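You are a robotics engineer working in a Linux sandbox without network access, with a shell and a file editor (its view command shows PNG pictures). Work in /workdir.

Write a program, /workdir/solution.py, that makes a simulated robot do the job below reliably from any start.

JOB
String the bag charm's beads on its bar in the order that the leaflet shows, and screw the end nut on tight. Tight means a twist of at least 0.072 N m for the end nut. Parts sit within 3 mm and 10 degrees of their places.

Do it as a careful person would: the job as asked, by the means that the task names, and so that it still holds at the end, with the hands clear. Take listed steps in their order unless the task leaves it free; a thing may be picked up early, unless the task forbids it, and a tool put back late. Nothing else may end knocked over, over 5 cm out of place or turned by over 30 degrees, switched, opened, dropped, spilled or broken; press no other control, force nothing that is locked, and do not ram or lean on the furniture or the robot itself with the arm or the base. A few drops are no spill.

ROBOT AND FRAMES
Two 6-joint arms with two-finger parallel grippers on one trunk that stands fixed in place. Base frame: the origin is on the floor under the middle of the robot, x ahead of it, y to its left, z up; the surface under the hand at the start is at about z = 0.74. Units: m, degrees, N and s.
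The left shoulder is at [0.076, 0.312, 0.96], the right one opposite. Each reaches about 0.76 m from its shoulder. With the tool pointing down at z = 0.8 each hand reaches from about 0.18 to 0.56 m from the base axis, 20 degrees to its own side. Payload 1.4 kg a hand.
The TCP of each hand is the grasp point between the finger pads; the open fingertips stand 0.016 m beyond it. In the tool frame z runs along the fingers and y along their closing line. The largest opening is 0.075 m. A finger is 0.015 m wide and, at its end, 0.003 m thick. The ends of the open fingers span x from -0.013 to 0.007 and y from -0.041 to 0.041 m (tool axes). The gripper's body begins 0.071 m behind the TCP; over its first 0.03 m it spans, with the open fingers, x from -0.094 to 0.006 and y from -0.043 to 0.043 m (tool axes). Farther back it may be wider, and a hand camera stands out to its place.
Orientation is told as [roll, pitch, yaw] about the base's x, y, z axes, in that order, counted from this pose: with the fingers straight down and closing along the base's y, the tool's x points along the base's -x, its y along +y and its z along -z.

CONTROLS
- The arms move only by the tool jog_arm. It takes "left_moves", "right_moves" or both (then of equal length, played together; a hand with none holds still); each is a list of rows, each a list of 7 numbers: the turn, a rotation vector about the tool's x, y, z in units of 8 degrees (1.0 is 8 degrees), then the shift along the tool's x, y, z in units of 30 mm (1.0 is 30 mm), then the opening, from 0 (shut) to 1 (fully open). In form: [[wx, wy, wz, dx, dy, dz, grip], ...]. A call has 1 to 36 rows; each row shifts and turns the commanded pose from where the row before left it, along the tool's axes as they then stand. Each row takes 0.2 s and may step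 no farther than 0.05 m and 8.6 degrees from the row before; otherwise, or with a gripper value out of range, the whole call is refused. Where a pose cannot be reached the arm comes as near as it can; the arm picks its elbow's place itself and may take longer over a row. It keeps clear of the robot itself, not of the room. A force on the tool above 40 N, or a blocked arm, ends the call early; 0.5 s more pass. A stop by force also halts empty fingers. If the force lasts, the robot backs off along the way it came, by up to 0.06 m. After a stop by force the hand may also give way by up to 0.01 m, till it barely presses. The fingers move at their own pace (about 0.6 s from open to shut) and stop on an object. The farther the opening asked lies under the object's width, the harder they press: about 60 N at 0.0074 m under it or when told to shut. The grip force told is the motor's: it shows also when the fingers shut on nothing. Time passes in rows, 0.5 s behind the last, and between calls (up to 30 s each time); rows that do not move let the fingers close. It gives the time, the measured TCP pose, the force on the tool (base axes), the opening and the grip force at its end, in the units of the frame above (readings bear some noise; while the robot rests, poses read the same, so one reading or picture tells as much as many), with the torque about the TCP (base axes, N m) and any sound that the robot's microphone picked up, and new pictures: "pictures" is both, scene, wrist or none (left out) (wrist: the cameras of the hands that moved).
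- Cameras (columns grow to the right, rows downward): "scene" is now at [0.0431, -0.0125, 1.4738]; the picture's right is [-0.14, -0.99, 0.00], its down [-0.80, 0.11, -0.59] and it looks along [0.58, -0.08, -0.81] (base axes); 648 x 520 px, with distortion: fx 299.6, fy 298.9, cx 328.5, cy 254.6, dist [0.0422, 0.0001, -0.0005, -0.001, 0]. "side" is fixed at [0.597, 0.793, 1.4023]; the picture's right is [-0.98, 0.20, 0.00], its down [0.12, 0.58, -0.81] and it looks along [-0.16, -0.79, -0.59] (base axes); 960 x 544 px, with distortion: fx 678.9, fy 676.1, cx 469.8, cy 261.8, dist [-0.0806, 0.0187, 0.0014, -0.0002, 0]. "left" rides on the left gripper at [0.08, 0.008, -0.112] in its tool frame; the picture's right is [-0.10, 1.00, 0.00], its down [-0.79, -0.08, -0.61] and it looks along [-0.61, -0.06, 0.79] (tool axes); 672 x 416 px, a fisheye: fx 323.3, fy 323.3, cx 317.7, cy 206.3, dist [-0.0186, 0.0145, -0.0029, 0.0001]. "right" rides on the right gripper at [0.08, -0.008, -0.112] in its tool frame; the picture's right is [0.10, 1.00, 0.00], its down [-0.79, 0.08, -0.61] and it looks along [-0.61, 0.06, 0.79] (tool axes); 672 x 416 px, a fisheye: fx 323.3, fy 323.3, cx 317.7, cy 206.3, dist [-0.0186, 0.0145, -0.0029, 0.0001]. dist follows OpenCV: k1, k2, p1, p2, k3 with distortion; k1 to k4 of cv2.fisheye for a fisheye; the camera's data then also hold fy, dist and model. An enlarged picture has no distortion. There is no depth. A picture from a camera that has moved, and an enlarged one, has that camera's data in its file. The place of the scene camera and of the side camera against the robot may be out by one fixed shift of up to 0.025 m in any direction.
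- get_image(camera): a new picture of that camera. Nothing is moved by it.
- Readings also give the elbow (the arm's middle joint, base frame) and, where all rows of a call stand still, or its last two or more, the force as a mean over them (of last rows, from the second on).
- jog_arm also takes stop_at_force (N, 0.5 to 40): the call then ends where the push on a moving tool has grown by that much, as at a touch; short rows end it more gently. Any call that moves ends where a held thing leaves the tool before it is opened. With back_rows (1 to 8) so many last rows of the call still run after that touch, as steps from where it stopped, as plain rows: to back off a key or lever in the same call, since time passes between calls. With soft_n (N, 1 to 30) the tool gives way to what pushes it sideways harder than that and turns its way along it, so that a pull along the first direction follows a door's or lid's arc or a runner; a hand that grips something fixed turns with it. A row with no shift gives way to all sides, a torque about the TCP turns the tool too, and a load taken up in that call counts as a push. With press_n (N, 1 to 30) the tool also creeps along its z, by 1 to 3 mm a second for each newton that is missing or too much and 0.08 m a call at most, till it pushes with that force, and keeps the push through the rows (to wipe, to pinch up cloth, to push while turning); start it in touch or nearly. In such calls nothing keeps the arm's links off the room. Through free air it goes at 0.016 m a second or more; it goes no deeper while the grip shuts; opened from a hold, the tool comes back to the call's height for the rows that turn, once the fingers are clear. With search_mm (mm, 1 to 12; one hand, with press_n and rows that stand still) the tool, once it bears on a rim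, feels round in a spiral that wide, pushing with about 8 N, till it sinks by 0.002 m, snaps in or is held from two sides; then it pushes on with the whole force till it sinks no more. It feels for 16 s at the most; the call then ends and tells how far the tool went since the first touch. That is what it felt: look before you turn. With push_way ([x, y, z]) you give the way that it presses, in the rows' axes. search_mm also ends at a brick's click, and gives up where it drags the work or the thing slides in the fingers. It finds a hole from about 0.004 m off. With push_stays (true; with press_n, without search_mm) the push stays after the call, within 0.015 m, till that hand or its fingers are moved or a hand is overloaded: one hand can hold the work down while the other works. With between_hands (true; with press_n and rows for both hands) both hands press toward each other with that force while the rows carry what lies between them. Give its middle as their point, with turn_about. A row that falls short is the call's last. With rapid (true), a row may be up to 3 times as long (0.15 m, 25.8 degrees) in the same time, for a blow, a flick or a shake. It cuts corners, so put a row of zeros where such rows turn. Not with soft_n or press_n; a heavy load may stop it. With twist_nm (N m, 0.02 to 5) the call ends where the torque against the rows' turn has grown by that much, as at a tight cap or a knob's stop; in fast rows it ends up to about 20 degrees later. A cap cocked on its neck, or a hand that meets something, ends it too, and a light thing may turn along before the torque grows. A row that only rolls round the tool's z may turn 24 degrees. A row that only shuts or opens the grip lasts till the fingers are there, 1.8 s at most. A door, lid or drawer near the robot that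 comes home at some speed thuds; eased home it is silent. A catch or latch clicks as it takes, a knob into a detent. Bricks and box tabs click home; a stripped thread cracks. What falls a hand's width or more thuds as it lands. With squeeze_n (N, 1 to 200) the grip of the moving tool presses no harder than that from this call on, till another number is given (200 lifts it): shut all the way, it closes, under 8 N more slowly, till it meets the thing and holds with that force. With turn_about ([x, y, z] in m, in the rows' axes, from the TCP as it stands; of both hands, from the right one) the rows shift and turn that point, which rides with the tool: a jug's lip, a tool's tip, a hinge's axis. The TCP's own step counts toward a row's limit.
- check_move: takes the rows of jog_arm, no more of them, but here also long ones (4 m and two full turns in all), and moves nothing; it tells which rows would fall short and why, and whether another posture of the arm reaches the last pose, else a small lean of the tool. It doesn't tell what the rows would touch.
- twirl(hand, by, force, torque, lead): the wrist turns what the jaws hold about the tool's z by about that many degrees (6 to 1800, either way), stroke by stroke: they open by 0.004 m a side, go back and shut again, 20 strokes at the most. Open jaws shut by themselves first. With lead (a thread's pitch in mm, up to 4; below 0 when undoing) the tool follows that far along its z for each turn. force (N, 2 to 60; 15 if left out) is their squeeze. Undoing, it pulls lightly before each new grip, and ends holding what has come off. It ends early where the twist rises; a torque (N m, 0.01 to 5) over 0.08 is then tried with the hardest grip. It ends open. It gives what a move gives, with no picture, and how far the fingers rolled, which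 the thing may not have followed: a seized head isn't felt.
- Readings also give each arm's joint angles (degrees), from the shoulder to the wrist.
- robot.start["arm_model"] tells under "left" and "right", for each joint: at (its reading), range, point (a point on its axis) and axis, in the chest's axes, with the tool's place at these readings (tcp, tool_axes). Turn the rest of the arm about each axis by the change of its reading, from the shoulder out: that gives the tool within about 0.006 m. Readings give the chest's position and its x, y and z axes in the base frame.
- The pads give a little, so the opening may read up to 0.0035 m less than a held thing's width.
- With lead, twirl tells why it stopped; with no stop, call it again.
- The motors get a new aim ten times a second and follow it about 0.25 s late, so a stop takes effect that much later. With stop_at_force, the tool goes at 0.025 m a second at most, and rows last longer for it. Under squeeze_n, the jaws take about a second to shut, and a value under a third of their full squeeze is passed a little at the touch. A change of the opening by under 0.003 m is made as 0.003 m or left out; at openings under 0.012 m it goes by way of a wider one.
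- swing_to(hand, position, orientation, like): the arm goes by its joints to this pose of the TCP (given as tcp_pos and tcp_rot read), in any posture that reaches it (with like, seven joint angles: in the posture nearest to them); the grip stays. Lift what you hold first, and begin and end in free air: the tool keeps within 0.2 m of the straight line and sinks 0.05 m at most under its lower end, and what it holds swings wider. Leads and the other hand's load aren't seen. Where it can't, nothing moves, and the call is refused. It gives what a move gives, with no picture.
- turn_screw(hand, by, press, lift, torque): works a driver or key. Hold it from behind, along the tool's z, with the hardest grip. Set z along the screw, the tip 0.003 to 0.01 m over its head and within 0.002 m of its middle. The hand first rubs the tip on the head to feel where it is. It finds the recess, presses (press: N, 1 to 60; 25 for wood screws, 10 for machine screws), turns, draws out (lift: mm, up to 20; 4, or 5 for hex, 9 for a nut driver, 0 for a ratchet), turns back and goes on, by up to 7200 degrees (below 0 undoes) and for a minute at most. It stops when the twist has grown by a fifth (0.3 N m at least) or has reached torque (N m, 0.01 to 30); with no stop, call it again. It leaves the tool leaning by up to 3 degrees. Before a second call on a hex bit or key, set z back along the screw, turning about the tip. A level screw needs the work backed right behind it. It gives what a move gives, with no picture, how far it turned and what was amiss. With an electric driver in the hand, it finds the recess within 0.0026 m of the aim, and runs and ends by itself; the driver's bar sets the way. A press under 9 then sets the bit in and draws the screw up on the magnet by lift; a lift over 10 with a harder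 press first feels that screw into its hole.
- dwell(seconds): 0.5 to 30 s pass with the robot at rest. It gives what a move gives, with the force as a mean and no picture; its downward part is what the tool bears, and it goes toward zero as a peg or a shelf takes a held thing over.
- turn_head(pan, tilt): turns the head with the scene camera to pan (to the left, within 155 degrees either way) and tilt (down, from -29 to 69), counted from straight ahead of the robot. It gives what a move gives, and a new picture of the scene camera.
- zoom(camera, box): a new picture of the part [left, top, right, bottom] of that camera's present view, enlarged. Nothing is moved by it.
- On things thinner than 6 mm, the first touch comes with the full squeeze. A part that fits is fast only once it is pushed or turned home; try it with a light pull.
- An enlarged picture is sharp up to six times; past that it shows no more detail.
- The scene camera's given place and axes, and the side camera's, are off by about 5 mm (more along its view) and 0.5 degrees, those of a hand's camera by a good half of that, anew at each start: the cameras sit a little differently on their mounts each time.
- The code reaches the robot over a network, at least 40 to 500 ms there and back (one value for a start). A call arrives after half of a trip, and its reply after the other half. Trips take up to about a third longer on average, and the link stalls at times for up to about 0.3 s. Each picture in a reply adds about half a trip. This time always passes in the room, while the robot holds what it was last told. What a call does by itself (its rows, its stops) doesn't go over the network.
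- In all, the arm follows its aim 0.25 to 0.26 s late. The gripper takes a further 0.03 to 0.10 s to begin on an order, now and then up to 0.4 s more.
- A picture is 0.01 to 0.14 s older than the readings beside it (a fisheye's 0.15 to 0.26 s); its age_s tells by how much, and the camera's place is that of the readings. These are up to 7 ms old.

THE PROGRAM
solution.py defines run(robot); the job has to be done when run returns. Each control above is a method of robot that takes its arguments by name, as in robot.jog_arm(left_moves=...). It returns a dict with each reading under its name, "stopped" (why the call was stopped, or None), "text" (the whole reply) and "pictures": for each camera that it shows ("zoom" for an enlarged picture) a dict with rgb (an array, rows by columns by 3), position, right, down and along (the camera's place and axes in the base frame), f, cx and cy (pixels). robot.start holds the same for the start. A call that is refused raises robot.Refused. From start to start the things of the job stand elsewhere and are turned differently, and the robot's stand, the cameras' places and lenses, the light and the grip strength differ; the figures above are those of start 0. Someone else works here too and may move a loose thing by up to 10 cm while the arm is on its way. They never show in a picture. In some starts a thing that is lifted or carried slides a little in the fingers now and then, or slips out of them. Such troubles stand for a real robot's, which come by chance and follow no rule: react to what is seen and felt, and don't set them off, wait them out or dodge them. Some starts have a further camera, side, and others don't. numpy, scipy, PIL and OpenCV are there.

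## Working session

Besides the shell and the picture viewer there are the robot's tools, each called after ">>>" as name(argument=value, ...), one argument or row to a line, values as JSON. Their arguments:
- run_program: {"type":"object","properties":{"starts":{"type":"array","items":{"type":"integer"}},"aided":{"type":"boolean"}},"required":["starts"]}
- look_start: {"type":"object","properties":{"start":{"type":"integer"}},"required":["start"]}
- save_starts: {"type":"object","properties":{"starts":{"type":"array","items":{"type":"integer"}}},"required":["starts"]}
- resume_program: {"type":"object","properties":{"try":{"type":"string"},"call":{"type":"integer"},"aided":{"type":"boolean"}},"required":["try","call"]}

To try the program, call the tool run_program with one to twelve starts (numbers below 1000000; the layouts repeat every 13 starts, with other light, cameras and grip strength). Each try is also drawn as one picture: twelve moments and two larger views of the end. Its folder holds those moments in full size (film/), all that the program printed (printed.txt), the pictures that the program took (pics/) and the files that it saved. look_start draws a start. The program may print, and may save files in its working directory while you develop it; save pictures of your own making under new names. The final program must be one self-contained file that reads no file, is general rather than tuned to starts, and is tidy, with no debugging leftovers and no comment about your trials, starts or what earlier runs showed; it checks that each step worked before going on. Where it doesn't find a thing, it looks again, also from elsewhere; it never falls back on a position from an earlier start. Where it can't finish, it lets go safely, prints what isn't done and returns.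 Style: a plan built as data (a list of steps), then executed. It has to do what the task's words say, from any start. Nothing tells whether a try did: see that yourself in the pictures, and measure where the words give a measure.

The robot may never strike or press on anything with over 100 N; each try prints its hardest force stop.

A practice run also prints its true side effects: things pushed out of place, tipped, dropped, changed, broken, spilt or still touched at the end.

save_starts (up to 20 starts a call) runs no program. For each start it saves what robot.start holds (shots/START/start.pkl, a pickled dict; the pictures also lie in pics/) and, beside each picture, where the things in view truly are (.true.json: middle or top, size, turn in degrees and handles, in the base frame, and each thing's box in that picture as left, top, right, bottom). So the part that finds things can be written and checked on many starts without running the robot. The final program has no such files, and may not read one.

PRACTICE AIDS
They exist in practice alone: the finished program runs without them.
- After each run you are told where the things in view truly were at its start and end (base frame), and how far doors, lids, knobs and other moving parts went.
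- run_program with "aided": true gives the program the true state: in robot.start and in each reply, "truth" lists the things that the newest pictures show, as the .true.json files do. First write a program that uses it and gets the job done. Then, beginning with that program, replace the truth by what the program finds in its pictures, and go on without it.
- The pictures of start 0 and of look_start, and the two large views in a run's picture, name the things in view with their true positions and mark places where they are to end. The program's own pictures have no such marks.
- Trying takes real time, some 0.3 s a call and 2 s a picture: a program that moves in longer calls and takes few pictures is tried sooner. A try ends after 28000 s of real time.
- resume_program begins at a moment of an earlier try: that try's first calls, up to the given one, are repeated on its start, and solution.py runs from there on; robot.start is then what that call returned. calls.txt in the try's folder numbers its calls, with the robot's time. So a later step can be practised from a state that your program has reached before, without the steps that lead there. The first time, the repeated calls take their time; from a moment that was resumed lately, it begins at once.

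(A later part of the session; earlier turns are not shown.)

```bash
cd /workdir && cat src/e_survey.py src/f_arm.py
```

```text
# ------------------------------------------------------------------------------------------------ survey

BOARD_TOP, BLOCK_TOP, LEAFLET_MIDDLE, LEAFLET_TILT = TABLE - BOARD.bottom, TABLE - BLOCK.bottom, TABLE + 0.131, 60
BAR_ABOVE_BLOCK, BAR_LENGTH = 0.117, 0.113
PAPER = 1.3


@dataclass(eq=False)
class Sighting:
    kind: Kind
    pose: Pose
    score: float


def apart(found, distance):
    """The best of each cluster, best first."""
    kept = []
    for one in sorted(found, key=lambda one: -one.score):
        if all(norm(one.pose.p - other.pose.p) > distance for other in kept):
            kept.append(one)
    return kept


def covers(view, corners, point, margin=0.0):
    """Whether the point lies within the outline of a convex body in the picture, or within margin of it."""
    hull = cv2.convexHull(view.pixel(corners).astype(np.float32))
    pixels_off = -cv2.pointPolygonTest(hull, tuple(map(float, view.pixel(point))), True)
    return pixels_off * norm(point - view.camera.p) / view.K[0, 0] < margin


def scan(view, shape, height, turns, per_mm, least, taken=()):
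    """Poses of a large thing whose middle is at a known height, anywhere in the picture but on taken ones."""
    def settled(fit):
        return replace(fit, pose=Pose(view.drop(fit.pose.p, height), fit.pose.R))

    seeds = np.column_stack(grid(np.arange(0.33, 0.9, 0.1), np.arange(-0.5, 0.55, 0.1), [height]))
    rough = [settled(find(view, shape, seed, turns, 0.055, per_mm=per_mm, tries=1, tilt=3))
             for seed in seeds[view.shows(seeds)]]
    free = [fit for fit in rough if not any(covers(view, corners, fit.pose.p) for corners in taken)]
    fine = [settled(find(view, shape, fit.pose.p, turns, 0.012, (0.97, 1, 1.03), 1.3 * per_mm, tilt=3))
            for fit in apart(free, shape.extent)[:4]]
    return [fit.pose for fit in apart(fine, shape.extent) if fit.score > least]


def outside(pose, shape, points):
    """How far the points are outside the plan of a box; below zero inside it."""
    return (np.abs(pose.local(points)[..., :2]) - shape.corners[:, :2].max(0)).max(-1)


def level(pose):
    return Pose(pose.p, euler('Z', azimuth(pose.R[:, 0])))


@dataclass
class Furniture:
    leaflet: Pose
    boards: list
    block: Pose

    @classmethod
    def seen_in(cls, view):
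        yaws = np.arange(-20, 21, 4)
        leaflets = scan(view, LEAFLET, LEAFLET_MIDDLE, euler('ZY', yaws, -LEAFLET_TILT), 0.5, 450)
        taken = [leaflet.place(LEAFLET.corners) for leaflet in leaflets[:1]]
        boards = scan(view, BOARD, BOARD_TOP, euler('Z', yaws), 1.2, 260, taken)
        taken += [board.place(BOARD.corners) for board in boards]
        blocks = scan(view, BLOCK, BLOCK_TOP, euler('Z', yaws), 1.3, 120, taken)
        return cls(leaflets[0], [level(board) for board in boards], level(blocks[0])) if leaflets and blocks else None

    @property
    def tip(self):
        return self.block.p + BAR_ABOVE_BLOCK * UP

    @property
    def tops(self):
        return [(board, BOARD) for board in self.boards] + [(self.block, BLOCK)]

    def floor(self, points, border=0.0):
        """The height of the top under each point; boards and the block count as wider by border."""
        height = np.full(np.shape(points)[:-1], TABLE)
        for pose, shape in self.tops:
            height = np.where(outside(pose, shape, points) < border, pose.p[2], height)
        return height

    def rest(self, view, point, rise):
        """Where a thing lies that is seen in line with the point and has its middle rise above its top."""
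        on_table = view.drop(point, TABLE + rise)
        for pose, shape in self.tops:
            on_top = view.drop(point, pose.p[2] + rise)
            if outside(pose, shape, on_top) + outside(pose, shape, on_table) < 7 * MM:
                return on_top
        return on_table

    def table_colour(self, view, near):
        points = np.column_stack(grid(np.arange(0.25, 0.7, 0.02), np.arange(-0.6, 0.6, 0.02), [TABLE]))
        points = points[view.shows(points) & (self.floor(points, 0.03) == TABLE)]
        return np.median(view.colours(points[np.argsort(norm(points - near))[:50]]), 0)


def small_things(view, centre):
    """Points in line with everything in an enlarged picture that has a bead's size and a closed outline."""
    patch = Patch(view, centre, 0.2, 2.0)
    maps = patch.edge_maps(1.0 * MM)
    pose = Pose(UP * patch.distance, patch.camera.R.T)
    scores = [patch.sweep(maps, shape, [pose], 0.185, 2) for shape in (SPACER, ROUND, MELON, CUBE, NUT)]
    best, offsets = np.max([score[0] for score, _ in scores], axis=0).astype(np.float32), scores[0][1]
    rows, columns = np.nonzero((best == cv2.dilate(best, np.ones((13, 13)))) & (best > 3))
    order = np.argsort(-best[rows, columns])
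    return [patch.camera.place(patch.ray(patch.middle + offsets[[columns[k], rows[k]]]) * patch.distance)
            for k in order]


def sight(view, kind, place, grey, furniture):
    """Fits a part at a place in the scene camera's picture, also as lying half hidden behind a board or the block."""
    shape = kind.shape
    fit = find(view, shape, place, shape.attitudes(shape.rests, 15), 5 * MM, per_mm=3.6, tries=3, depth=2 * MM, tilt=8)
    if fit.score < 10:
        faint = find(view, shape.bare(), place, shape.attitudes(shape.rests, 30), 5 * MM, per_mm=1.7, tries=2,
                     depth=2 * MM, tilt=8)
        fit = max(fit, faint, key=lambda one: one.score)
    rest = furniture.rest(view, fit.pose.p, shape.depth(fit.pose.R))
    behind = view.drop(place, TABLE + 7 * MM)
    for top, body in furniture.tops:
        corners = top.place(body.corners)
        if 0 < outside(top, body, behind) < 0.04 and covers(view, corners, behind + 5 * MM * unit(top.p - behind)) \
                and norm(top.p - view.camera.p) < norm(behind - view.camera.p):
            part = find(view, shape, behind, shape.attitudes(range(0, 91, 22), 20), 7 * MM, per_mm=3.6,
                        hidden=[corners], depth=2 * MM)
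            if part.score > fit.score:
                fit, rest = part, view.drop(part.pose.p, TABLE + shape.depth(part.pose.R))
    misfit = kind.misfit(view.colours_about(fit.pose.p, 0.7 * shape.radius) / grey)
    return Sighting(kind, Pose(rest, fit.pose.R), (fit.score + 3) * 10 * MM / shape.extent * max(0.0, 1 - 0.6 * misfit))


def sight_parts(view, centre, furniture, kinds):
    """The parts of these kinds that lie about in an enlarged picture."""
    bar = np.array([furniture.block.p, furniture.tip, furniture.tip + [0, MM, 0]])
    spots = [point for point in small_things(view, centre) if view.shows(point, 24)
             and not covers(view, furniture.leaflet.place(LEAFLET.corners), point, -8 * MM)
             and not covers(view, bar, point, 9 * MM)]
    sightings = []
    for point in spots[:30]:
        place = furniture.rest(view, point, 8 * MM)
        grey = furniture.table_colour(view, place)
        colours = view.colours_about(place, 5.5 * MM) / grey
        sightings += [sight(view, kind, place, grey, furniture) for kind in kinds if kind.misfit(colours) < 1.3]
    return [sighting for sighting in sightings if sighting.score > 6]


def read_leaflet(view, leaflet):
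    """The beads in the order of the leaflet's panels, by the part drawn in the top right corner of each.

    The panels stand five to a row; the first shows the bar and the last the end nut.
    """
    def ink(right, down):
        across, along = grid(right + np.linspace(-5, 5, 9), down + np.linspace(-4, 4, 9))
        points = leaflet.place(LEAFLET.corners.max(0) - np.column_stack([along, across, 0 * along]) * MM)
        if not view.shows(points).all():
            raise Trouble('part of the leaflet is out of view')
        return view.colours(points)

    corners = [(78.3 + 80.4 * column, 39.4 + 87.6 * row) for row in range(2) for column in range(5)]
    icons = [PAPER * ink(right, down) / np.median(ink(right - 8, down + 22), 0) for right, down in corners]
    drawn = [icon.min() < 0.82 * PAPER for icon in icons] + [False]
    *beads, nut = icons[1:max(2, drawn.index(False))]
    misfits = np.array([[kind.misfit(icon) for kind in BEADS] for icon in beads]).reshape(-1, len(BEADS))
    paleness = np.array([[typical(icon)[1] - np.mean(kind.saturation) for kind in BEADS] for icon in beads])
    panels, kinds = linear_sum_assignment(misfits + paleness.reshape(misfits.shape) ** 2)
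    log('leaflet', [BEADS[k].name[:3] for k in kinds], misfits[panels, kinds], END_NUT.misfit(nut))  #DEV
    room = BAR_LENGTH - sum(2 * BEADS[k].shape.top for k in kinds)
    if not 2 * MM < room < 0.015 or misfits[panels, kinds].max() > 0.9 or typical(nut)[1] > 0.35:
        raise Trouble('the leaflet could not be read')
    return [BEADS[k] for k in kinds]


# --------------------------------------------------------------------------------------------------- arms

class Trouble(Exception):
    """A step did not work as meant."""


TIPS = np.array([0.0, 0.0, 0.016])
CORNER = np.array([0.005, 0.0, 0.016])
WIDEST = 0.075


class Arm:
    """One arm with its hand and camera. Poses are those of the arm's own readings."""
    ROW_SHIFT, ROW_TURN, ROWS = 0.03, 8.0, 36

    def __init__(self, robot, side):
        self.robot, self.side, self.sign = robot, side, 1 if side == 'left' else -1
        self.chain = Chain(robot.start, side)
        self._read(robot.start)
        self.aim, self.opening = self.pose, WIDEST
        self.lag = Pose(np.zeros(3), np.eye(3))
        self.lens = robot.start['pictures'].get(side) or robot.get_image(camera=side)['pictures'][side]
        self.mount = self.pose.inverse() @ View(self.lens).camera
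        self.mount_error, self.grey = np.zeros(3), np.full(3, 128.0)
        self.kind = self.hold = None

    def _read(self, reply):
        self.pose = Pose(np.array(reply[self.side + '_tcp_pos']), euler('xyz', *reply[self.side + '_tcp_rot']) @ DOWN)
        self.width, self.torque = reply[self.side + '_width'], np.array(reply[self.side + '_ft_torque'])

    def _rows(self, goal):
        """Rows from the present aim to a goal, rounded as the controller rounds them."""
        turn = np.degrees(norm(turn_of(self.aim.R.T @ goal.R)))
        for left in range(int(max(norm(goal.p - self.aim.p) / 0.045, turn / 8.3)) + 1, 0, -1):
            shift = np.round(self.aim.local(goal.p) / left, 4)
            turn = np.round(np.degrees(turn_of(self.aim.R.T @ goal.R)) / left, 1)
            self.aim = self.aim @ Pose(shift, turned(np.radians(turn)))
            yield [float(v) for v in (*turn / self.ROW_TURN, *shift / self.ROW_SHIFT, self.opening / WIDEST)]

    def _play(self, rows, **options):
        """Plays rows; tells whether they ended early at the twist that the options ask for."""
        for first in range(0, len(rows), self.ROWS):
            try:
                reply = self.robot.jog_arm(**{self.side + '_moves': rows[first:first + self.ROWS]}, **options)
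            except self.robot.Refused as refusal:
                self.aim = self.pose
                raise Trouble(f'the {self.side} arm refused a move: {refusal}')
            self._read(reply)
            heard(reply)  #DEV
            if reply['stopped']:
                log('  stop:', reply['stopped'])  #DEV
                self.aim = self.pose
                if 'twist_nm' in options and ('twist' in reply['stopped'] or 'torque' in reply['stopped']):
                    return True
                raise Trouble(f'the {self.side} arm {reply["stopped"].split(";")[0]}')
        return False

    def move(self, *goals, **options):
        return self._play([row for goal in goals for row in self._rows(goal)], **options)

    def shift(self, way, step=4 * MM):
        """Moves the aim in a straight line, by about step a row."""
        count, begin = int(norm(way) / step) + 1, self.aim
        self.move(*[begin.shifted(way * min(k / count, 1)) for k in range(1, count + 2)])

    def grip(self, opening, **options):
        self.opening = min(opening, WIDEST)
        self._play([[0.0] * 6 + [self.opening / WIDEST]] * 2, **options)

    def ease(self, goal, by_way_of=()):
        """Comes down to a pose with each joint turning the same way every time, and allows for the last lag."""
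        aim = Pose(goal.p - self.lag.p, self.lag.R.T @ goal.R)
        q = self.chain.inverse(aim.p, aim.R)
        rise = self.chain.inverse(aim.p + 15 * MM * UP, aim.R) - q
        rise = np.where(rise < -0.1, -1, 1) * np.clip(np.abs(rise), 1.3, 8.0)
        exact = self.chain.forward(q).inverse() @ aim
        self.move(*by_way_of, *[self.chain.forward(q + part * rise) @ exact for part in (1, 1, 0.6, 0.3, 0.1, 0, 0, 0)])
        lag = self.pose.p - aim.p
        if norm(lag) > 0.035:
            self.aim = self.aim.shifted(lag / 2)
            raise Trouble(f'the {self.side} arm fell short by {norm(lag) / MM:.0f} mm')
        self.lag = Pose(lag, self.pose.R @ aim.R.T)

    @property
    def eye(self):
        return self.pose.place(self.mount.p + self.mount_error)

    def look(self, centre, half):
        """An enlarged picture from the hand's camera of what lies within half of centre."""
        whole = View(self.lens, Pose(self.eye, self.pose.R @ self.mount.R))
        size = np.array(whole.rgb.shape[1::-1]) - 1
        radius = int(np.clip(whole.K[0, 0] * half / norm(centre - self.eye), 56, size.min() // 2))
        middle = np.clip(whole.pixel(centre), radius, size - radius).astype(int)
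        box = [int(v) for v in (*middle - radius, *middle + radius)]
        reply = self.robot.zoom(camera=self.side, box=box)
        keep(reply)  #DEV
        view = View(reply['pictures']['zoom'])
        view.n = _Z[0] - 1  #DEV
        view.camera = view.camera.shifted(self.pose.R @ self.mount_error)
        return view

    def calibrate(self):
        """Finds where the camera sits on its mount from how it sees the fingertips, and how it sees the table."""
        self.grip(0.05)
        tips = self.pose.place(TIPS)
        view = self.look(tips - 0.008 * self.pose.axis, 0.052)
        jaws = finger(self.width, 1).joined(finger(self.width, -1))
        fit = find(view, jaws, tips, [self.pose.R], 0.012, np.arange(0.91, 1.1, 0.03), 6, 3, depth=0.01, tilt=0.5)
        log(self.side, 'mount', (TIPS - self.pose.local(fit.pose.p)) / MM, fit.outline)  #DEV
        if fit.outline < 0.55:
            raise Trouble(f'the {self.side} camera does not show the fingertips')
        self.mount_error = self.mount_error + TIPS - self.pose.local(fit.pose.p)
        self.grey = np.median(view.colours_about(tips + 0.02 * self.pose.axis, 0.02), 0)

    def fingers(self):
        """The corners of both fingers in the tool's frame."""
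        return [finger(self.width, side, 45).corners + TIPS for side in (1, -1)]
```

```bash
cd /workdir && cat src/g_site.py src/h_plan.py
```

```text
# ----------------------------------------------------------------------------------------------- the site

def hand_balls(opening):
    """Rows of centre and radius, in the tool's frame, of balls that cover a hand; the large ones allow a margin."""
    balls = [(x, side * (opening / 2 / MM + 1.5), 14.5, 1.5) for x in (4.5, 1.5, -1.5, -4.5, -7) for side in (1, -1)]
    for z in 11, 7, 2, -4, -11, -20, -31, -44, -58:
        radius = np.interp(z, [-58, -10, 16], [13, 3.7, 1.5])
        balls += [(x, side * (opening / 2 / MM + radius), z, radius)
                  for x in (7 - min(radius, 5), -7 - 0.8 * (16 - z) + radius) for side in (1, -1)]
    balls += [(x, y, -86, 26) for x in (-78, -44, -10) for y in (-26, 0, 26)]
    balls += [(-44, 0, -125, 48), (-44, 0, -166, 50), (15, 0, -112, 24), (48, 0, -112, 24), (80, 0, -112, 29)]
    return np.array(balls) * MM


def carried(balls, p, R):
    """The centres of the balls for each tool pose."""
    return p[..., None, :] + balls[:, :3] @ np.swapaxes(R, -1, -2)


@dataclass
class Solid:
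    """A box, given by its middle and half sizes, grown by radius about its own z."""
    pose: Pose
    half: tuple
    radius: float = 0.0

    @classmethod
    def post(cls, foot, radius, height):
        return cls(Pose(foot + UP * height / 2, np.eye(3)), (0, 0, height / 2), radius)

    def distance(self, points):
        over = np.abs(self.pose.local(points)) - self.half
        plan = norm(np.maximum(over[..., :2], 0)) + np.minimum(over[..., :2].max(-1), 0) - self.radius
        return np.where((plan > 0) & (over[..., 2] > 0), np.hypot(plan, over[..., 2]), np.maximum(plan, over[..., 2]))


def clearance(solids, balls, p, R):
    centres = carried(balls, p, R)
    return np.min([(solid.distance(centres) - balls[:, 3]).min(-1) for solid in solids], axis=0)


class Site:
    """What stands where, as the scene camera saw it, and the ways of the arms around it."""
    PLINTH = Solid(Pose(np.array([-0.2, 0, 0.67]), np.eye(3)), (0.38, 0.8, 0.19))
    HALF_WIDTH = 0.6

    def __init__(self, arms):
        self.arms = arms
        self.furniture = None
        self.sightings, self.strung = [], []
        self.offset = np.zeros(3)

    @property
    def free(self):
        """How much of the bar stands over the beads."""
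        return BAR_LENGTH - sum(2 * kind.shape.top for kind in self.strung)

    @property
    def bar(self):
        return bar_end(self.free, self.strung[-1].shape if self.strung else None)

    def other(self, arm):
        return self.arms[1 - self.arms.index(arm)]

    def best(self, kind):
        return next((sighting for sighting in self.sightings if sighting.kind is kind), None)

    def forget(self, sighting):
        self.sightings = [other for other in self.sightings if other is not sighting]

    def solids(self, but=None):
        """Everything to keep clear of, but for one sighting."""
        furniture = self.furniture
        solids = [self.PLINTH, Solid(Pose(np.array([0.5, 0, TABLE - 0.1]), np.eye(3)), (1, 1, 0.1)),
                  Solid(furniture.leaflet, LEAFLET.corners.max(0) + 6 * MM)]
        solids += [Solid(Pose(furniture.block.p + [0, side * (self.HALF_WIDTH + 0.2), 0], np.eye(3)), (1, 0.2, 1))
                   for side in (1, -1)]
        solids.append(Solid.post(furniture.block.p, 0.016, BAR_ABOVE_BLOCK))
        solids += [Solid(top.shifted(UP * shape.bottom / 2), np.ptp(shape.corners, axis=0) / 2)
                   for top, shape in furniture.tops]
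        posts = [(pin, 2 * MM, 7 * MM) for board in furniture.boards for pin in board.place(PINS)
                 if but is None or norm((pin - but.pose.p)[:2]) > 5 * MM]
        for sighting in self.sightings:
            if sighting is not but and (sighting.score > 20 or sighting is self.best(sighting.kind)):
                rise = sighting.kind.shape.depth(sighting.pose.R)
                posts.append((sighting.pose.p - rise * UP, sighting.kind.shape.radius + 2 * MM, 2 * rise))
        return solids + [Solid.post(*post) for post in posts]

    def hand_solids(self, pose, opening=0.04):
        balls = hand_balls(opening)
        balls = balls[(balls[:, 3] > 4.5 * MM) | (balls[:, 2] > 12 * MM) & (balls[:, 0] > 3 * MM)]
        return [Solid.post(centre - UP * radius, radius, 2 * radius)
                for centre, radius in zip(pose.place(balls[:, :3]), balls[:, 3])]

    def route(self, arm, goal):
        """The shortest of a few ways to a goal, raised or drawn in, that keeps clear of everything."""
        solids = self.solids() + self.hand_solids(self.other(arm).pose) if self.furniture else [self.PLINTH]
        balls = hand_balls(max(arm.width, arm.opening))
        if arm.kind:
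            balls = np.vstack([balls, [*arm.hold.p, arm.kind.shape.extent]])
        ends = [arm.pose, goal]
        needed = [min(0.014, clearance(solids, balls, end.p, end.R) - 2 * MM) for end in ends]
        ways = []
        for height in 0.0, 0.81, 0.85, 0.89, 0.93, 0.97, 1.02:
            for pulls in (0, 0), (0.07, 0), (0, 0.07), (0.07, 0.07), (0.15, 0.15):
                lifted = [end.shifted(UP * max(height - end.p[2], 0)) for end in ends]
                drawn = [end.shifted(unit((arm.chain.base - end.p) * [1, 1, 0]) * pull) for end, pull in zip(lifted, pulls)]
                for way in ([ends[0], lifted[0], *drawn, lifted[1], ends[1]], [ends[0], *drawn, ends[1]]):
                    ways.append(way)
        best, best_gap = None, -np.inf
        for way in sorted(ways, key=lambda way: norm(np.diff([pose.p for pose in way], axis=0)).sum()):
            if min(arm.chain.margin(pose.p, pose.R) for pose in way[1:-1]) < min(2.0, arm.chain.margin(arm.pose.p, arm.pose.R)):
                continue
            legs = [joint_line(arm.chain, *leg) for leg in zip(way, way[1:])]
            p, R = (np.array([getattr(pose, part) for leg in legs for pose in leg]) for part in 'pR')
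            wanted = np.min([need + 0.2 * norm(p - end.p) for need, end in zip(needed, ends)] + [p[:, 0] * 0 + 0.014], 0)
            gap = (clearance(solids, balls, p, R) - wanted).min() if len(p) else 0.0
            if gap > best_gap:
                best, best_gap = legs, gap
            if gap >= 0:
                break
        if best_gap < -0.012:
            raise Trouble(f'the {arm.side} arm has no clear way')
        if best_gap < 0: log('tight route', best_gap / MM)  #DEV
        stride = 2 if arm.kind else 3
        return [pose for leg in best if leg for pose in leg[stride - 1:-1:stride] + leg[-1:] * 2]

    def travel(self, arm, goal):
        arm.ease(goal, [pose.shifted(-arm.lag.p) for pose in self.route(arm, goal.shifted(15 * MM * UP))])

    def park(self, arm):
        """Takes a hand out of the way and out of the scene camera's view."""
        y = self.furniture.block.p[1] + arm.sign * 0.4 if self.furniture else arm.sign * 0.33
        goal = Pose(np.array([0.25, y, 0.98]), lean(0, 0))
        if norm(goal.p - arm.pose.p) > 0.02:
            arm.move(*self.route(arm, goal))


def joint_line(chain, begin, end):
    """Poses a short way apart from begin to end, along which the joints turn evenly."""
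    first, last = chain.inverse(begin.p, begin.R), chain.inverse(end.p, end.R)
    count = int(np.ceil(max(norm(end.p - begin.p) / 0.013, np.abs(last - first).max() / 3) - 0.05))
    return [chain.forward(first + (last - first) * (k + 1) / count) for k in range(count)]


# ---------------------------------------------------------------------------------------- choosing grasps

LEANS = np.array([-33, -24, -15, -6, 3, 12, 21, 30, 35, 40, 45])
THREADING_LEANS = (30, 35, 40, 45)
REGRASP_COST = 6.0
UPRIGHT = 13.0


def upward(shape, axis):
    return -axis if shape.mirrored and axis[2] < 0 else axis


def tilt_of(shape, axis):
    return angle_between(upward(shape, axis), UP)


def over_foot(foot, yaw, tilt, rise=0.0, ahead=0.0):
    """Tool positions and axes that put the fingers' lowest edge just over a foot point."""
    R = lean(yaw, tilt)
    edge = TIPS + np.interp(tilt, [-30, 0, 35], [-6 * MM, 0, CORNER[0]])[..., None] * [1, 0, 0]
    forward = euler('Z', yaw)[..., 0]
    p = foot + np.asarray(2 * MM + rise)[..., None] * UP + np.asarray(ahead)[..., None] * forward
    return p - (R @ edge[..., None])[..., 0], R


def reach_cost(arm, p, R, lifts):
    margin = np.min([arm.chain.margin(p + lift * UP, R) for lift in lifts], axis=0)
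    return np.where(margin > 5, np.maximum(22 - margin, 0) / 9, np.inf)


@dataclass
class Grasp:
    arm: Arm
    yaw: float
    tilt: float
    rise: float
    ahead: float
    opening: float
    cost: float

    def pose(self, shape, part):
        return Pose(*over_foot(part.p - shape.depth(part.R) * UP, self.yaw, self.tilt, self.rise, self.ahead))

    def like(self, other):
        return self.arm is other.arm and abs(wrap(self.yaw - other.yaw)) < 16 and abs(self.tilt - other.tilt) < 11


def jaw_cost(shape, part, closing):
    """How badly jaws closing along these level directions would seat on a part."""
    if shape is ROUND:
        return 0.0 * closing[:, 0]
    if tilt_of(shape, part.axis) > 35:
        off = np.abs(wrap(azimuth(closing) - azimuth(part.axis), 90))
        return 0.0 * off if shape is MELON else np.where(off < 13, off / 8, np.inf)
    if not shape.sides:
        return 0.0 * closing[:, 0]
    pitch = 360 / shape.sides
    return (np.abs(wrap(azimuth(closing @ part.R) - pitch / 2, pitch)) / 25) ** 2


def grasps(site, arm, sighting):
    """For each bearing and lean of the hand, the best way to take a part without touching anything else."""
    shape, part = sighting.kind.shape, sighting.pose
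    yaws = np.arange(-180, 180, 6) + (azimuth(part.axis) if tilt_of(shape, part.axis) > UPRIGHT else 0)
    yaw, tilt = grid(wrap(yaws), LEANS)
    foot = part.p - shape.depth(part.R) * UP
    p, R = over_foot(foot, yaw, tilt)
    cost = (reach_cost(arm, p, R, (0, 0.06)) + jaw_cost(shape, part, R[..., 1])
            + np.abs(wrap(yaw - azimuth(part.p - arm.chain.base))) / 120 + np.abs(tilt - 38) / 60)
    yaw, tilt, cost = (column[np.isfinite(cost)] for column in (yaw, tilt, cost))
    solids = [solid for solid in site.solids(but=sighting) if solid.distance(part.p) < 0.22]
    across = np.ptp(shape.corners @ part.R.T @ lean(yaw, tilt)[..., 1].T, axis=0)
    variants = [(rise * MM, ahead * MM, play * MM) for rise in (0, 2, 4) for ahead in (0, 3, -3) for play in (15, 9)]
    costs = []
    for rise, ahead, play in variants:
        p, R = over_foot(foot + 3 * MM * UP, yaw, tilt, rise, ahead)
        gap = clearance(solids, hand_balls(np.median(across) + play), p, R) / MM if len(yaw) else cost
        shallow = max(0.0, rise + abs(ahead) + 6 * MM - shape.depth(part.R)) / MM
        costs.append(cost + np.maximum(3.5 - gap, 0) * 1.2 + np.where(gap < -1, np.inf, 0) + 0.4 * shallow
                     + (rise + abs(ahead)) / (5 * MM) + (15 * MM - play) / (8 * MM))
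    costs = np.array(costs)
    return [Grasp(arm, yaw[k], tilt[k], *variants[best][:2], across[k] + variants[best][2], costs[best, k])
            for k, best in enumerate(costs.argmin(0)) if np.isfinite(costs[best, k])]


@dataclass
class Station:
    """How to work at the bar: the holding hand's bearing, how far it can turn a nut, and the watching hand's pose."""
    cost: float = np.inf
    yaw: float = 0.0
    tilt: float = 0.0
    sweep: float = 0.0
    watch: Pose = None


def watch_pose(site, watcher, holding, yaw):
    """The cost and pose from which the watcher's camera sees the bar's tip across the holding hand's own view."""
    across, distance, dip, aside = grid(np.arange(70, 131, 10), [0.19, 0.215, 0.24, 0.27], [15, 22], np.arange(-36, 37, 12))
    bearing = yaw - watcher.sign * across
    eye = site.furniture.tip - euler('ZY', bearing, dip)[..., 0] * distance[:, None]
    R = lean(bearing + aside, 55)
    p = eye - R @ watcher.mount.p
    cost = (reach_cost(watcher, p, R, (0, 0.02)) + np.abs(across - 105) / 25 + (distance - 0.19) / 0.06
            + np.abs(aside) / 70 + dip / 50)
    near = np.argsort(cost)[:60]
    gap = clearance(site.hand_solids(holding) + site.solids()[:5], hand_balls(0.05), p[near], R[near])
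    cost = cost[near] + np.where(gap > 0.015, np.maximum(0.035 - gap, 0) / 0.015, np.inf)
    best = near[cost.argmin()]
    return cost.min(), Pose(p[best], R[best])


def station(site, arm, tilt, turning):
    yaws = np.arange(-110, 111, 10)
    p, R = over_foot(site.furniture.tip, yaws, tilt + 0 * yaws)
    costs = reach_cost(arm, p, R, (-0.015, 0.045))
    best = Station()
    for k in np.flatnonzero(np.isfinite(costs)):
        sweep = min(90, 10 * (k - np.flatnonzero(np.append(True, np.isinf(costs[:k]))).max()))
        cost, watch = watch_pose(site, site.other(arm), Pose(p[k], R[k]), yaws[k])
        cost += costs[k] + ((90 - sweep) / 15 if sweep >= 40 else np.inf) if turning else costs[k]
        if cost < best.cost:
            best = Station(cost, yaws[k], tilt, sweep, watch)
    return best


class Bench:
    """Free places on the table to set a part down for a better grasp, with what each way of reaching them costs."""
    YAWS = np.arange(-180, 180, 12)

    def __init__(self, site, sighting, stations):
        solids = site.solids(but=sighting)
        spots = np.column_stack(grid(np.arange(0.3, 0.47, 0.03), np.arange(-0.3, 0.31, 0.04), [TABLE]))
        room = np.min([solid.distance(spots + 8 * MM * UP) for solid in solids[2:]], axis=0)
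        self.spots = spots[room > 0.035]
        spot, yaw, tilt = grid(np.arange(len(self.spots)), self.YAWS, LEANS)
        p, R = over_foot(self.spots[spot], yaw, tilt)
        large = hand_balls(0.035)[hand_balls(0.035)[:, 3] > 6 * MM]
        self.costs = {}
        for arm in site.arms:
            cost = reach_cost(arm, p, R, (0, 0.06)) + np.abs(wrap(yaw - azimuth(p - arm.chain.base))) / 120
            open_ = np.isfinite(cost)
            cost[open_] += np.where(clearance(solids, large, p[open_], R[open_]) > 6 * MM, 0, np.inf)
            self.costs[arm] = cost.reshape(len(self.spots), len(self.YAWS), len(LEANS))
        self.to_bar = np.min([self.costs[arm][..., list(LEANS).index(tilt)].min(1) + place.cost
                              for (arm, tilt), place in stations.items()], axis=0)
        self.to_stand = np.min([costs[..., -1] for costs in self.costs.values()], axis=0)

    def best_put(self, arm, shape, axis, origin):
        """The cost, spot, bearing and lean for setting down a part whose axis is given in the tool's frame."""
        best = (np.inf,)
        carry = norm(self.spots - origin)[:, None] / 0.5
        for k, R in enumerate(lean(0, LEANS)):
            way = upward(shape, R @ axis)
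            off = angle_between(way, UP)
            if off < 17:
                onward = np.minimum(self.to_bar, self.to_bar.min() + REGRASP_COST)[:, None] + off / 8
            else:
                ends = (0, 180) if shape.mirrored and off > 84 else (0,)
                stand = np.min([np.roll(self.to_stand, -round((azimuth(-way) + end) / 12), 1) for end in ends], axis=0)
                astray = min(abs(off - rest) for rest in shape.rests[1:])
                onward = REGRASP_COST + self.to_bar.min() + np.minimum(stand, REGRASP_COST) + (astray / 7) ** 2
            cost = self.costs[arm][..., k] + onward + carry
            if cost.min() < best[0]:
                spot, yaw = np.unravel_index(cost.argmin(), cost.shape)
                best = (cost.min(), self.spots[spot], self.YAWS[yaw], LEANS[k])
        return best


def choose_grasp(site, sighting, stations, failed, present=None):
    """The grasp that gets a part onto the bar most surely, and whether it can go there without being set down."""
    shape = sighting.kind.shape
    options = [grasp for arm in site.arms for grasp in grasps(site, arm, sighting)]
    for grasp in options:
        grasp.cost += 2.5 * sum(grasp.like(other) for other in failed)
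        grasp.cost -= 1.5 * (present is not None and grasp.like(present))
    upright = tilt_of(shape, sighting.pose.axis) < UPRIGHT
    plans = [(grasp.cost + stations[grasp.arm, grasp.tilt].cost, grasp, True) for grasp in options
             if upright and grasp.tilt in THREADING_LEANS]
    if min([plan[0] for plan in plans], default=np.inf) > min(place.cost for place in stations.values()) + REGRASP_COST:
        bench = Bench(site, sighting, stations)
        plans += [(grasp.cost + REGRASP_COST + bench.best_put(
            grasp.arm, shape, lean(grasp.yaw, grasp.tilt).T @ sighting.pose.axis, sighting.pose.p)[0], grasp, False)
            for grasp in options]
    cost, grasp, to_bar = min(plans, key=lambda plan: plan[0], default=(np.inf, None, False))
    if not np.isfinite(cost):
        raise Trouble(f'no hand can take the {sighting.kind.name} where it lies')
    return grasp, to_bar
```

```bash
cd /workdir && cat src/i_handling.py src/k_job.py
```

```text
# ---------------------------------------------------------------------------------------- handling a part

SQUEEZE = 20.0


class Lost(Trouble):
    """A part is not where it was thought to be."""


def looks_right(arm, view, kind, pose):
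    """Whether the colour at a pose suits the kind, and suits no other kind of the same shape better."""
    colours = view.colours_about(pose.p, 0.7 * kind.shape.radius) / arm.grey
    tints = colours * np.mean(kind.brightness) / np.median(colours.max(1))
    rivals = [other.misfit(colours) for other in BEADS if other.shape is kind.shape and other is not kind]
    return kind.misfit(tints) < 1.3 and kind.misfit(colours) < min(rivals, default=np.inf)


def recognise(arm, kind, centre, reach):
    """The pose of a part that lies somewhere about centre, as the hand's camera sees it."""
    shape, view, others = kind.shape, arm.look(centre, reach + 0.022), []
    for _ in range(3):
        fit = find(view, shape, centre, shape.attitudes(shape.rests), reach, (0.94, 1, 1.06), hidden=others, tries=6)
        if fit.outline < 0.7 or fit.score < 25:
            tilts = range(0, 91 if shape.mirrored else 121, 15)
            loose = find(view, shape, fit.pose.p, shape.attitudes(tilts, 15), 8 * MM, (0.97, 1.03), hidden=others, tries=6)
            fit = loose if loose.score > fit.score + 3 else fit
        right = looks_right(arm, view, kind, fit.pose)
        show('rec', view, shape, fit, right)  #DEV
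        if right and fit.score > 9:
            return fit.pose
        others.append(fit.pose.place(shape.corners))
    raise Lost(f'the {kind.name} is not where it was seen')


def nudges(shape, pose, about, spread):
    """A pose's axes, and the same tipped about a direction and spun about its own axis."""
    spins = euler('Z', np.arange(0, 360 / shape.sides, 12) if shape.sides else [0])
    return [turned(about * np.radians(tip)) @ pose.R @ spin for tip in range(-spread, spread + 1, 12) for spin in spins]


def follow(arm, kind, pose):
    """Looks again at a part that was seen a moment ago; its distance, the least certain, is averaged."""
    view = arm.look(pose.p, 0.028)
    fit = find(view, kind.shape, pose.p, nudges(kind.shape, pose, UP, 0), 8 * MM, (0.97, 1, 1.03), tilt=10)
    show('fol', view, kind.shape, fit, (fit.pose.p - pose.p) / MM)  #DEV
    if fit.score < 9:
        return recognise(arm, kind, pose.p, 0.015)
    return Pose(0.4 * fit.pose.p + 0.6 * view.level_with(fit.pose.p, pose.p), fit.pose.R)


def check_hold(arm, view=None):
    """Finds how the part lies between the fingers now, and gives its pose."""
    shape, part = arm.kind.shape, arm.pose @ arm.hold
    if arm.width < 5 * MM:
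        raise Lost(f'the {arm.kind.name} is not in the hand')
    view = view or arm.look(part.p, 0.028)
    fit = find(view, shape, part.p, nudges(shape, part, arm.pose.R[:, 1], 12), 7 * MM, (0.98, 1.02), tilt=12)
    if fit.outline < 0.55:
        tilts = range(0, 91 if shape.mirrored else 181, 15)
        loose = find(view, shape, part.p, shape.attitudes(tilts, 15), 10 * MM, (0.96, 1, 1.04), tries=6)
        fit = loose if loose.score > fit.score + 5 else fit
    show('hold', view, shape, fit, arm.pose.local(fit.pose.p) / MM, upward(shape, fit.pose.axis), arm.width / MM)  #DEV
    if fit.score > 5:
        arm.hold = arm.pose.inverse() @ fit.pose
    return arm.pose @ arm.hold


def straddle(grasp, kind, part):
    """Lines the open fingers up over a part by eye and lowers them straight down around it; gives its pose."""
    arm, shape = grasp.arm, kind.shape
    above, drift = UP * (2 * shape.depth(part.R) + 3 * MM), np.zeros(3)
    for turn in range(8):
        arm.ease(grasp.pose(shape, part).shifted(above - drift))
        part = follow(arm, kind, part)
        miss = grasp.pose(shape, part).p - arm.pose.p
        if norm((miss - drift)[:2]) > (1.3 + 0.35 * turn) * MM:
            continue
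        arm.shift((miss[2] + 2 * MM) * UP)
        low = follow(arm, kind, part)
        miss = grasp.pose(shape, low).p - arm.pose.p
        log('  miss', miss / MM)  #DEV
        if norm(miss[:2]) < (2.4 + 0.3 * turn) * MM:
            arm.shift(min(miss[2] - 0.7 * MM, 0.0) * UP)
            log('  left', (grasp.pose(shape, low).p - arm.pose.p) / MM)  #DEV
            if arm.pose.p[2] > grasp.pose(shape, low).p[2] + 4 * MM:
                break
            return low
        drift = drift - 0.7 * miss * [1, 1, 0]
        arm.shift(above)
    raise Trouble(f'the fingers could not get down around the {kind.name}')


def pick(grasp, kind, part):
    arm = grasp.arm
    part = straddle(grasp, kind, part)
    arm.grip(0, squeeze_n=SQUEEZE)
    if not 6 * MM < arm.width < 2 * kind.shape.extent:
        raise Trouble(f'the fingers missed the {kind.name}')
    arm.kind, arm.hold = kind, arm.pose.inverse() @ part
    arm.shift(0.03 * UP)
    check_hold(arm)


def lower_to_touch(arm, most, step=3 * MM):
    """Lowers the hand by steps till it stays behind its aim; tells whether it did."""
    lags = [arm.pose.p[2] - arm.aim.p[2]]
    for _ in range(int(most / step) + 1):
        arm.shift(-step * UP, step / 2)
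        lags.append(arm.pose.p[2] - arm.aim.p[2])
        if len(lags) > 2 and lags[-1] - lags[-3] > 1.2 * step and lags[-1] - lags[-2] > 0.6 * step:
            log('  touch', np.diff(lags) / MM)  #DEV
            return True
    log('  no touch', np.diff(lags) / MM)  #DEV
    return False


def let_go(arm):
    arm.grip(arm.opening or arm.width + 0.016)
    arm.kind = arm.hold = None
    arm.shift(0.035 * UP, 7 * MM)


def set_down(site, arm, stations):
    """Puts the held part on a free spot of the table, standing if the hand can turn that far; gives its sighting."""
    kind = arm.kind
    cost, *put = Bench(site, None, stations).best_put(arm, kind.shape, arm.hold.axis, arm.pose.p)
    if not np.isfinite(cost):
        raise Trouble(f'there is no place to put the {kind.name}')
    spot, yaw, tilt = put
    log('  put', spot, yaw, tilt)  #DEV
    R = lean(yaw, tilt)
    part = Pose(spot + kind.shape.depth(R @ arm.hold.R) * UP, R @ arm.hold.R)
    site.travel(arm, (part @ arm.hold.inverse()).shifted(0.02 * UP))
    if not lower_to_touch(arm, 0.042):
        raise Trouble('the hand did not feel the table')
    let_go(arm)
    tell(kind)  #DEV
    return Sighting(kind, part, 100.0)


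# ---------------------------------------------------------------------------------------------- the job

class Job:
    HEAD_POSES = [(5, 55), (-6, 50), (15, 52), (0, 60)]

    def __init__(self, robot):
        self.robot = robot
        self.arms = [Arm(robot, 'left'), Arm(robot, 'right')]
        self.site = Site(self.arms)
        self.whole, self.head_turns = None, 0
        self.order, self.stations, self.screwing = [], {}, None
        self.failed_grasps, self.false_sightings, self.offered = [], [], None

    def turn_head(self):
        pan, tilt = self.HEAD_POSES[self.head_turns % len(self.HEAD_POSES)]
        self.head_turns += 1
        self.whole = self.robot.turn_head(pan=pan, tilt=tilt)['pictures']['scene']

    def zoom(self, centre, width):
        """An enlarged picture from the scene camera, about width across at centre."""
        whole = View(self.whole)
        size = np.array(whole.rgb.shape[1::-1]) - 1
        half = np.minimum(size / size[0] * whole.K[0, 0] * width / 2 / norm(centre - whole.camera.p), size / 2)
        middle = np.clip(whole.pixel(centre - self.site.offset), half, size - half)
        reply = self.robot.zoom(camera='scene', box=[int(v) for v in (*middle - half, *middle + half)])
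        keep(reply)  #DEV
        view = View(reply['pictures']['zoom'])
        view.camera = view.camera.shifted(self.site.offset)
        return view

    def nearer_arm(self, point):
        return min(self.arms, key=lambda arm: norm(arm.chain.base - point))

    def peer_at(self, point, height, back, tilt=45):
        """Puts the nearer hand where its camera has a point in view, with the fingers above and short of it."""
        arm = self.nearer_arm(point)
        arm.opening = WIDEST
        self.site.park(self.site.other(arm))
        yaw = azimuth(point - arm.chain.base) + arm.sign * 10 * (self.head_turns % 3 - 1)
        self.site.travel(arm, Pose(*over_foot(point + height * UP, yaw, tilt, ahead=-back)))
        return arm

    def clear_hands(self):
        """Puts down what a hand holds, and takes both hands out of the way."""
        for arm in self.arms:
            if arm.kind:
                arm.shift(0.02 * UP)
            if arm.kind and arm.width > 5 * MM:
                self.site.park(self.site.other(arm))
                self.site.sightings.insert(0, set_down(self.site, arm, self.stations[arm.kind is END_NUT]))
            elif arm.opening == 0 or arm.pose.p[2] < 0.9:
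                let_go(arm)
        for arm in self.arms:
            self.site.park(arm)

    def look_round(self):
        """Finds the leaflet, the boards and the block, and reads the order of the beads."""
        self.clear_hands()
        self.turn_head()
        furniture = Furniture.seen_in(self.zoom(np.array([0.6, 0.05, 0.79]), 0.85 + 0.15 * min(self.head_turns, 3)))
        if furniture is None:
            raise Trouble('the block with the bar and the leaflet were not found')
        self.site.furniture = furniture
        self.clear_hands()
        self.order = read_leaflet(self.zoom(furniture.leaflet.p, 0.58), furniture.leaflet)

    def calibrate(self):
        for arm in self.arms:
            arm.calibrate()

    def register(self):
        """Shifts what the scene camera saw to where a hand sees the bar, and plans how to work there."""
        site, tip = self.site, self.site.furniture.tip
        view = self.peer_at(tip, 0.035, 0.04).look(tip, 0.065)
        shift = (find_tip(view, site.bar, Pose(tip, np.eye(3)), 0.045).p - tip) * [1, 1, 0]
        site.offset = site.offset + shift
        for pose in site.furniture.leaflet, site.furniture.block, *site.furniture.boards:
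            pose.p = pose.p + shift
        self.stations = {turning: {(arm, tilt): station(site, arm, tilt, turning)
                                   for arm in self.arms for tilt in THREADING_LEANS} for turning in (False, True)}

    def note(self, sightings):
        """Keeps the likeliest sighting for each place, with less trust in those that proved false before."""
        for one in sightings:
            one.score *= 0.4 ** sum(one.kind is false.kind and norm(one.pose.p - false.pose.p) < 0.015
                                    for false in self.false_sightings)
        self.site.sightings = apart(self.site.sightings + sightings, 0.012)
        log('survey', ' '.join(f'{s.kind.name[:3]}{s.score:.0f}' for s in self.site.sightings[:16]))  #DEV

    def scan_table(self, rows, reach):
        """Looks for the loose parts with the scene camera, in rows so far ahead of the bar."""
        furniture, found = self.site.furniture, []
        kinds = [kind for kind in BEADS + [END_NUT] if kind not in self.site.strung]
        for x, y in zip(*grid(rows, np.arange(-reach, reach + 0.01, 0.19))):
            centre = np.array([furniture.block.p[0] + x, furniture.block.p[1] + y, BOARD_TOP])
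            found += sight_parts(self.zoom(centre, 0.3), centre, furniture, kinds)
        self.note(found)

    def survey(self):
        self.clear_hands()
        self.site.sightings = []
        self.scan_table([0.03, -0.16], 0.38)

    def search(self, kind):
        """Looks for a part with the hands' cameras from close by, spot by spot, till one shows it plainly."""
        furniture = self.site.furniture
        for x, y in zip(*grid([-0.02, 0.1, -0.15], [0.08, 0.21, 0.34, -0.08, -0.21, -0.34])):
            spot = np.array([furniture.block.p[0] + x, furniture.block.p[1] + y, BOARD_TOP])
            try:
                view = self.peer_at(spot, 0.1, 0.08, 20).look(spot, 0.11)
            except Trouble:
                continue
            self.note(sight_parts(view, spot, furniture, [kind]))
            if self.trust(kind) > 14:
                return

    def trust(self, kind):
        return getattr(self.site.best(kind), 'score', 0.0)

    def locate(self, kind):
        """The best sighting of a part; while that is doubtful, it looks farther afield and then from close by."""
        doubts = sum(false.kind is kind for false in self.false_sightings)
        if self.trust(kind) < (12 if doubts else 8):
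            self.clear_hands()
            self.scan_table([0.18, 0.0, -0.15, -0.3], 0.475)
        if self.trust(kind) < (12 if doubts > 1 else 5):
            self.search(kind)
        if self.site.best(kind) is None:
            raise Lost(f'the {kind.name} was not found')
        return self.site.best(kind)

    def take(self, kind):
        """Picks a part up; gives the arm and its station, or no station if the part has to be set down again."""
        site, stations, sighting = self.site, self.stations[kind is END_NUT], self.locate(kind)
        grasp = part = None
        self.false_sightings.append(sighting)
        for turn in range(4):
            chosen, to_bar = choose_grasp(site, sighting, stations, self.failed_grasps, grasp)
            settled, grasp = grasp and (chosen.like(grasp) or turn == 3 and chosen.arm is grasp.arm), chosen
            log(' grasp', grasp.arm.side, grasp.yaw, grasp.tilt, grasp.rise / MM, grasp.ahead / MM, grasp.cost, to_bar)  #DEV
            grasp.arm.opening = grasp.opening
            if settled:
                break
            self.failed_grasps.append(grasp)
            site.park(site.other(grasp.arm))
            site.travel(grasp.arm, grasp.pose(kind.shape, sighting.pose).shifted(0.055 * UP))
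            part = recognise(grasp.arm, kind, sighting.pose.p, 0.03)
            log(' seen', (part.p - sighting.pose.p) / MM, tilt_of(kind.shape, part.axis), truly(kind))  #DEV
            sighting.pose = Pose(sighting.pose.p, part.R)
            self.failed_grasps.pop()
        self.false_sightings.pop()
        self.failed_grasps.append(grasp)
        pick(grasp, kind, part)
        self.failed_grasps.clear()
        site.forget(sighting)
        return grasp.arm, stations[grasp.arm, grasp.tilt] if to_bar else None

    def fetch(self, kind):
        """Gets a part into a hand that can hold it upright over the bar, setting it down between grasps as needed."""
        for _ in range(5):
            arm, place = self.take(kind)
            if place:
                self.offered = kind
                return arm, place
            self.site.sightings.insert(0, set_down(self.site, arm, self.stations[kind is END_NUT]))
        raise Trouble(f'the {kind.name} would not stand upright')

    def on_bar(self, kind):
        """Whether a part sits on top of the strung beads, by the scene camera or else by a hand's camera."""
        shape, furniture = kind.shape, self.site.furniture
        place = furniture.tip - (self.site.free - shape.top) * UP
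        self.clear_hands()
        view = self.zoom(place, 0.3)
        fit = find(view, shape, place, shape.attitudes([0]), 5 * MM, per_mm=3.6, depth=2 * MM, tilt=3)
        misfit = kind.misfit(view.colours_about(fit.pose.p, 0.7 * shape.radius) / furniture.table_colour(view, place))
        show('stack', view, shape, fit, (fit.pose.p - place) / MM, misfit)  #DEV
        if fit.score > 9 and misfit < 0.7 and norm(view.level_with(fit.pose.p, place) - place) < 4 * MM:
            return True
        try:
            seen = recognise(self.peer_at(place, 0.04, 0.06), kind, place, 0.02)
        except Lost:
            return False
        log(' peered', (seen.p - place) / MM, tilt_of(shape, seen.axis))  #DEV
        return tilt_of(shape, seen.axis) < 20 and norm(seen.p - place) < 0.022

    def string(self, kind):
        if not (self.offered is kind and self.on_bar(kind)):
            string_bead(self.site, *self.fetch(kind))
            if not self.on_bar(kind):
                raise Lost(f'the {kind.name} is not on the bar')
        tell(kind)  #DEV
        self.site.strung.append(kind)

    def start_nut(self):
        if not (self.screwing and self.screwing.holder.kind is None and self.on_bar(END_NUT)):
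            self.screwing = Screwing(self.site, *self.fetch(END_NUT))
            self.screwing.start()

    def tighten_nut(self):
        try:
            self.screwing.tighten()
        except Lost:
            self.survey()
            self.start_nut()
            self.screwing.tighten()


@dataclass
class Step:
    title: str
    action: callable
    regroup: callable
    attempts: int = 4


def execute(plan):
    """Carries out the steps in order, regrouping and trying again after trouble; gives those that are left undone."""
    for number, step in enumerate(plan):
        log('=====', step.title.replace('string the ', '').replace('start the end ', '').replace('screw the end nut ', ''))  #DEV
        for attempt in range(step.attempts):
            try:
                if attempt:
                    step.regroup()
                step.action()
                break
            except Trouble as trouble:
                print(f'Trying to {step.title}: {trouble}.')
                log('!!', trouble)  #DEV
        else:
            return plan[number:]
    return []


def run(robot):
    job = Job(robot)
    undone = execute([Step('find the bar and read the leaflet', job.look_round, job.clear_hands),
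                      Step("check the hands' cameras", job.calibrate, job.clear_hands),
                      Step('measure where the bar stands', job.register, job.look_round),
                      Step('find the parts', job.survey, job.clear_hands)])
    plan = [*[Step(f'string the {kind.name}', partial(job.string, kind), job.survey, 10) for kind in job.order],
            Step('start the end nut', job.start_nut, job.survey, 10),
            Step('screw the end nut tight', job.tighten_nut, job.clear_hands)]
    undone = undone + plan if undone else execute(plan)
    undone += execute([Step('take the hands clear', job.clear_hands, lambda: None)])
    print('Not done: ' + '; '.join(step.title for step in undone) + '.' if undone else 'The charm is finished.')
```

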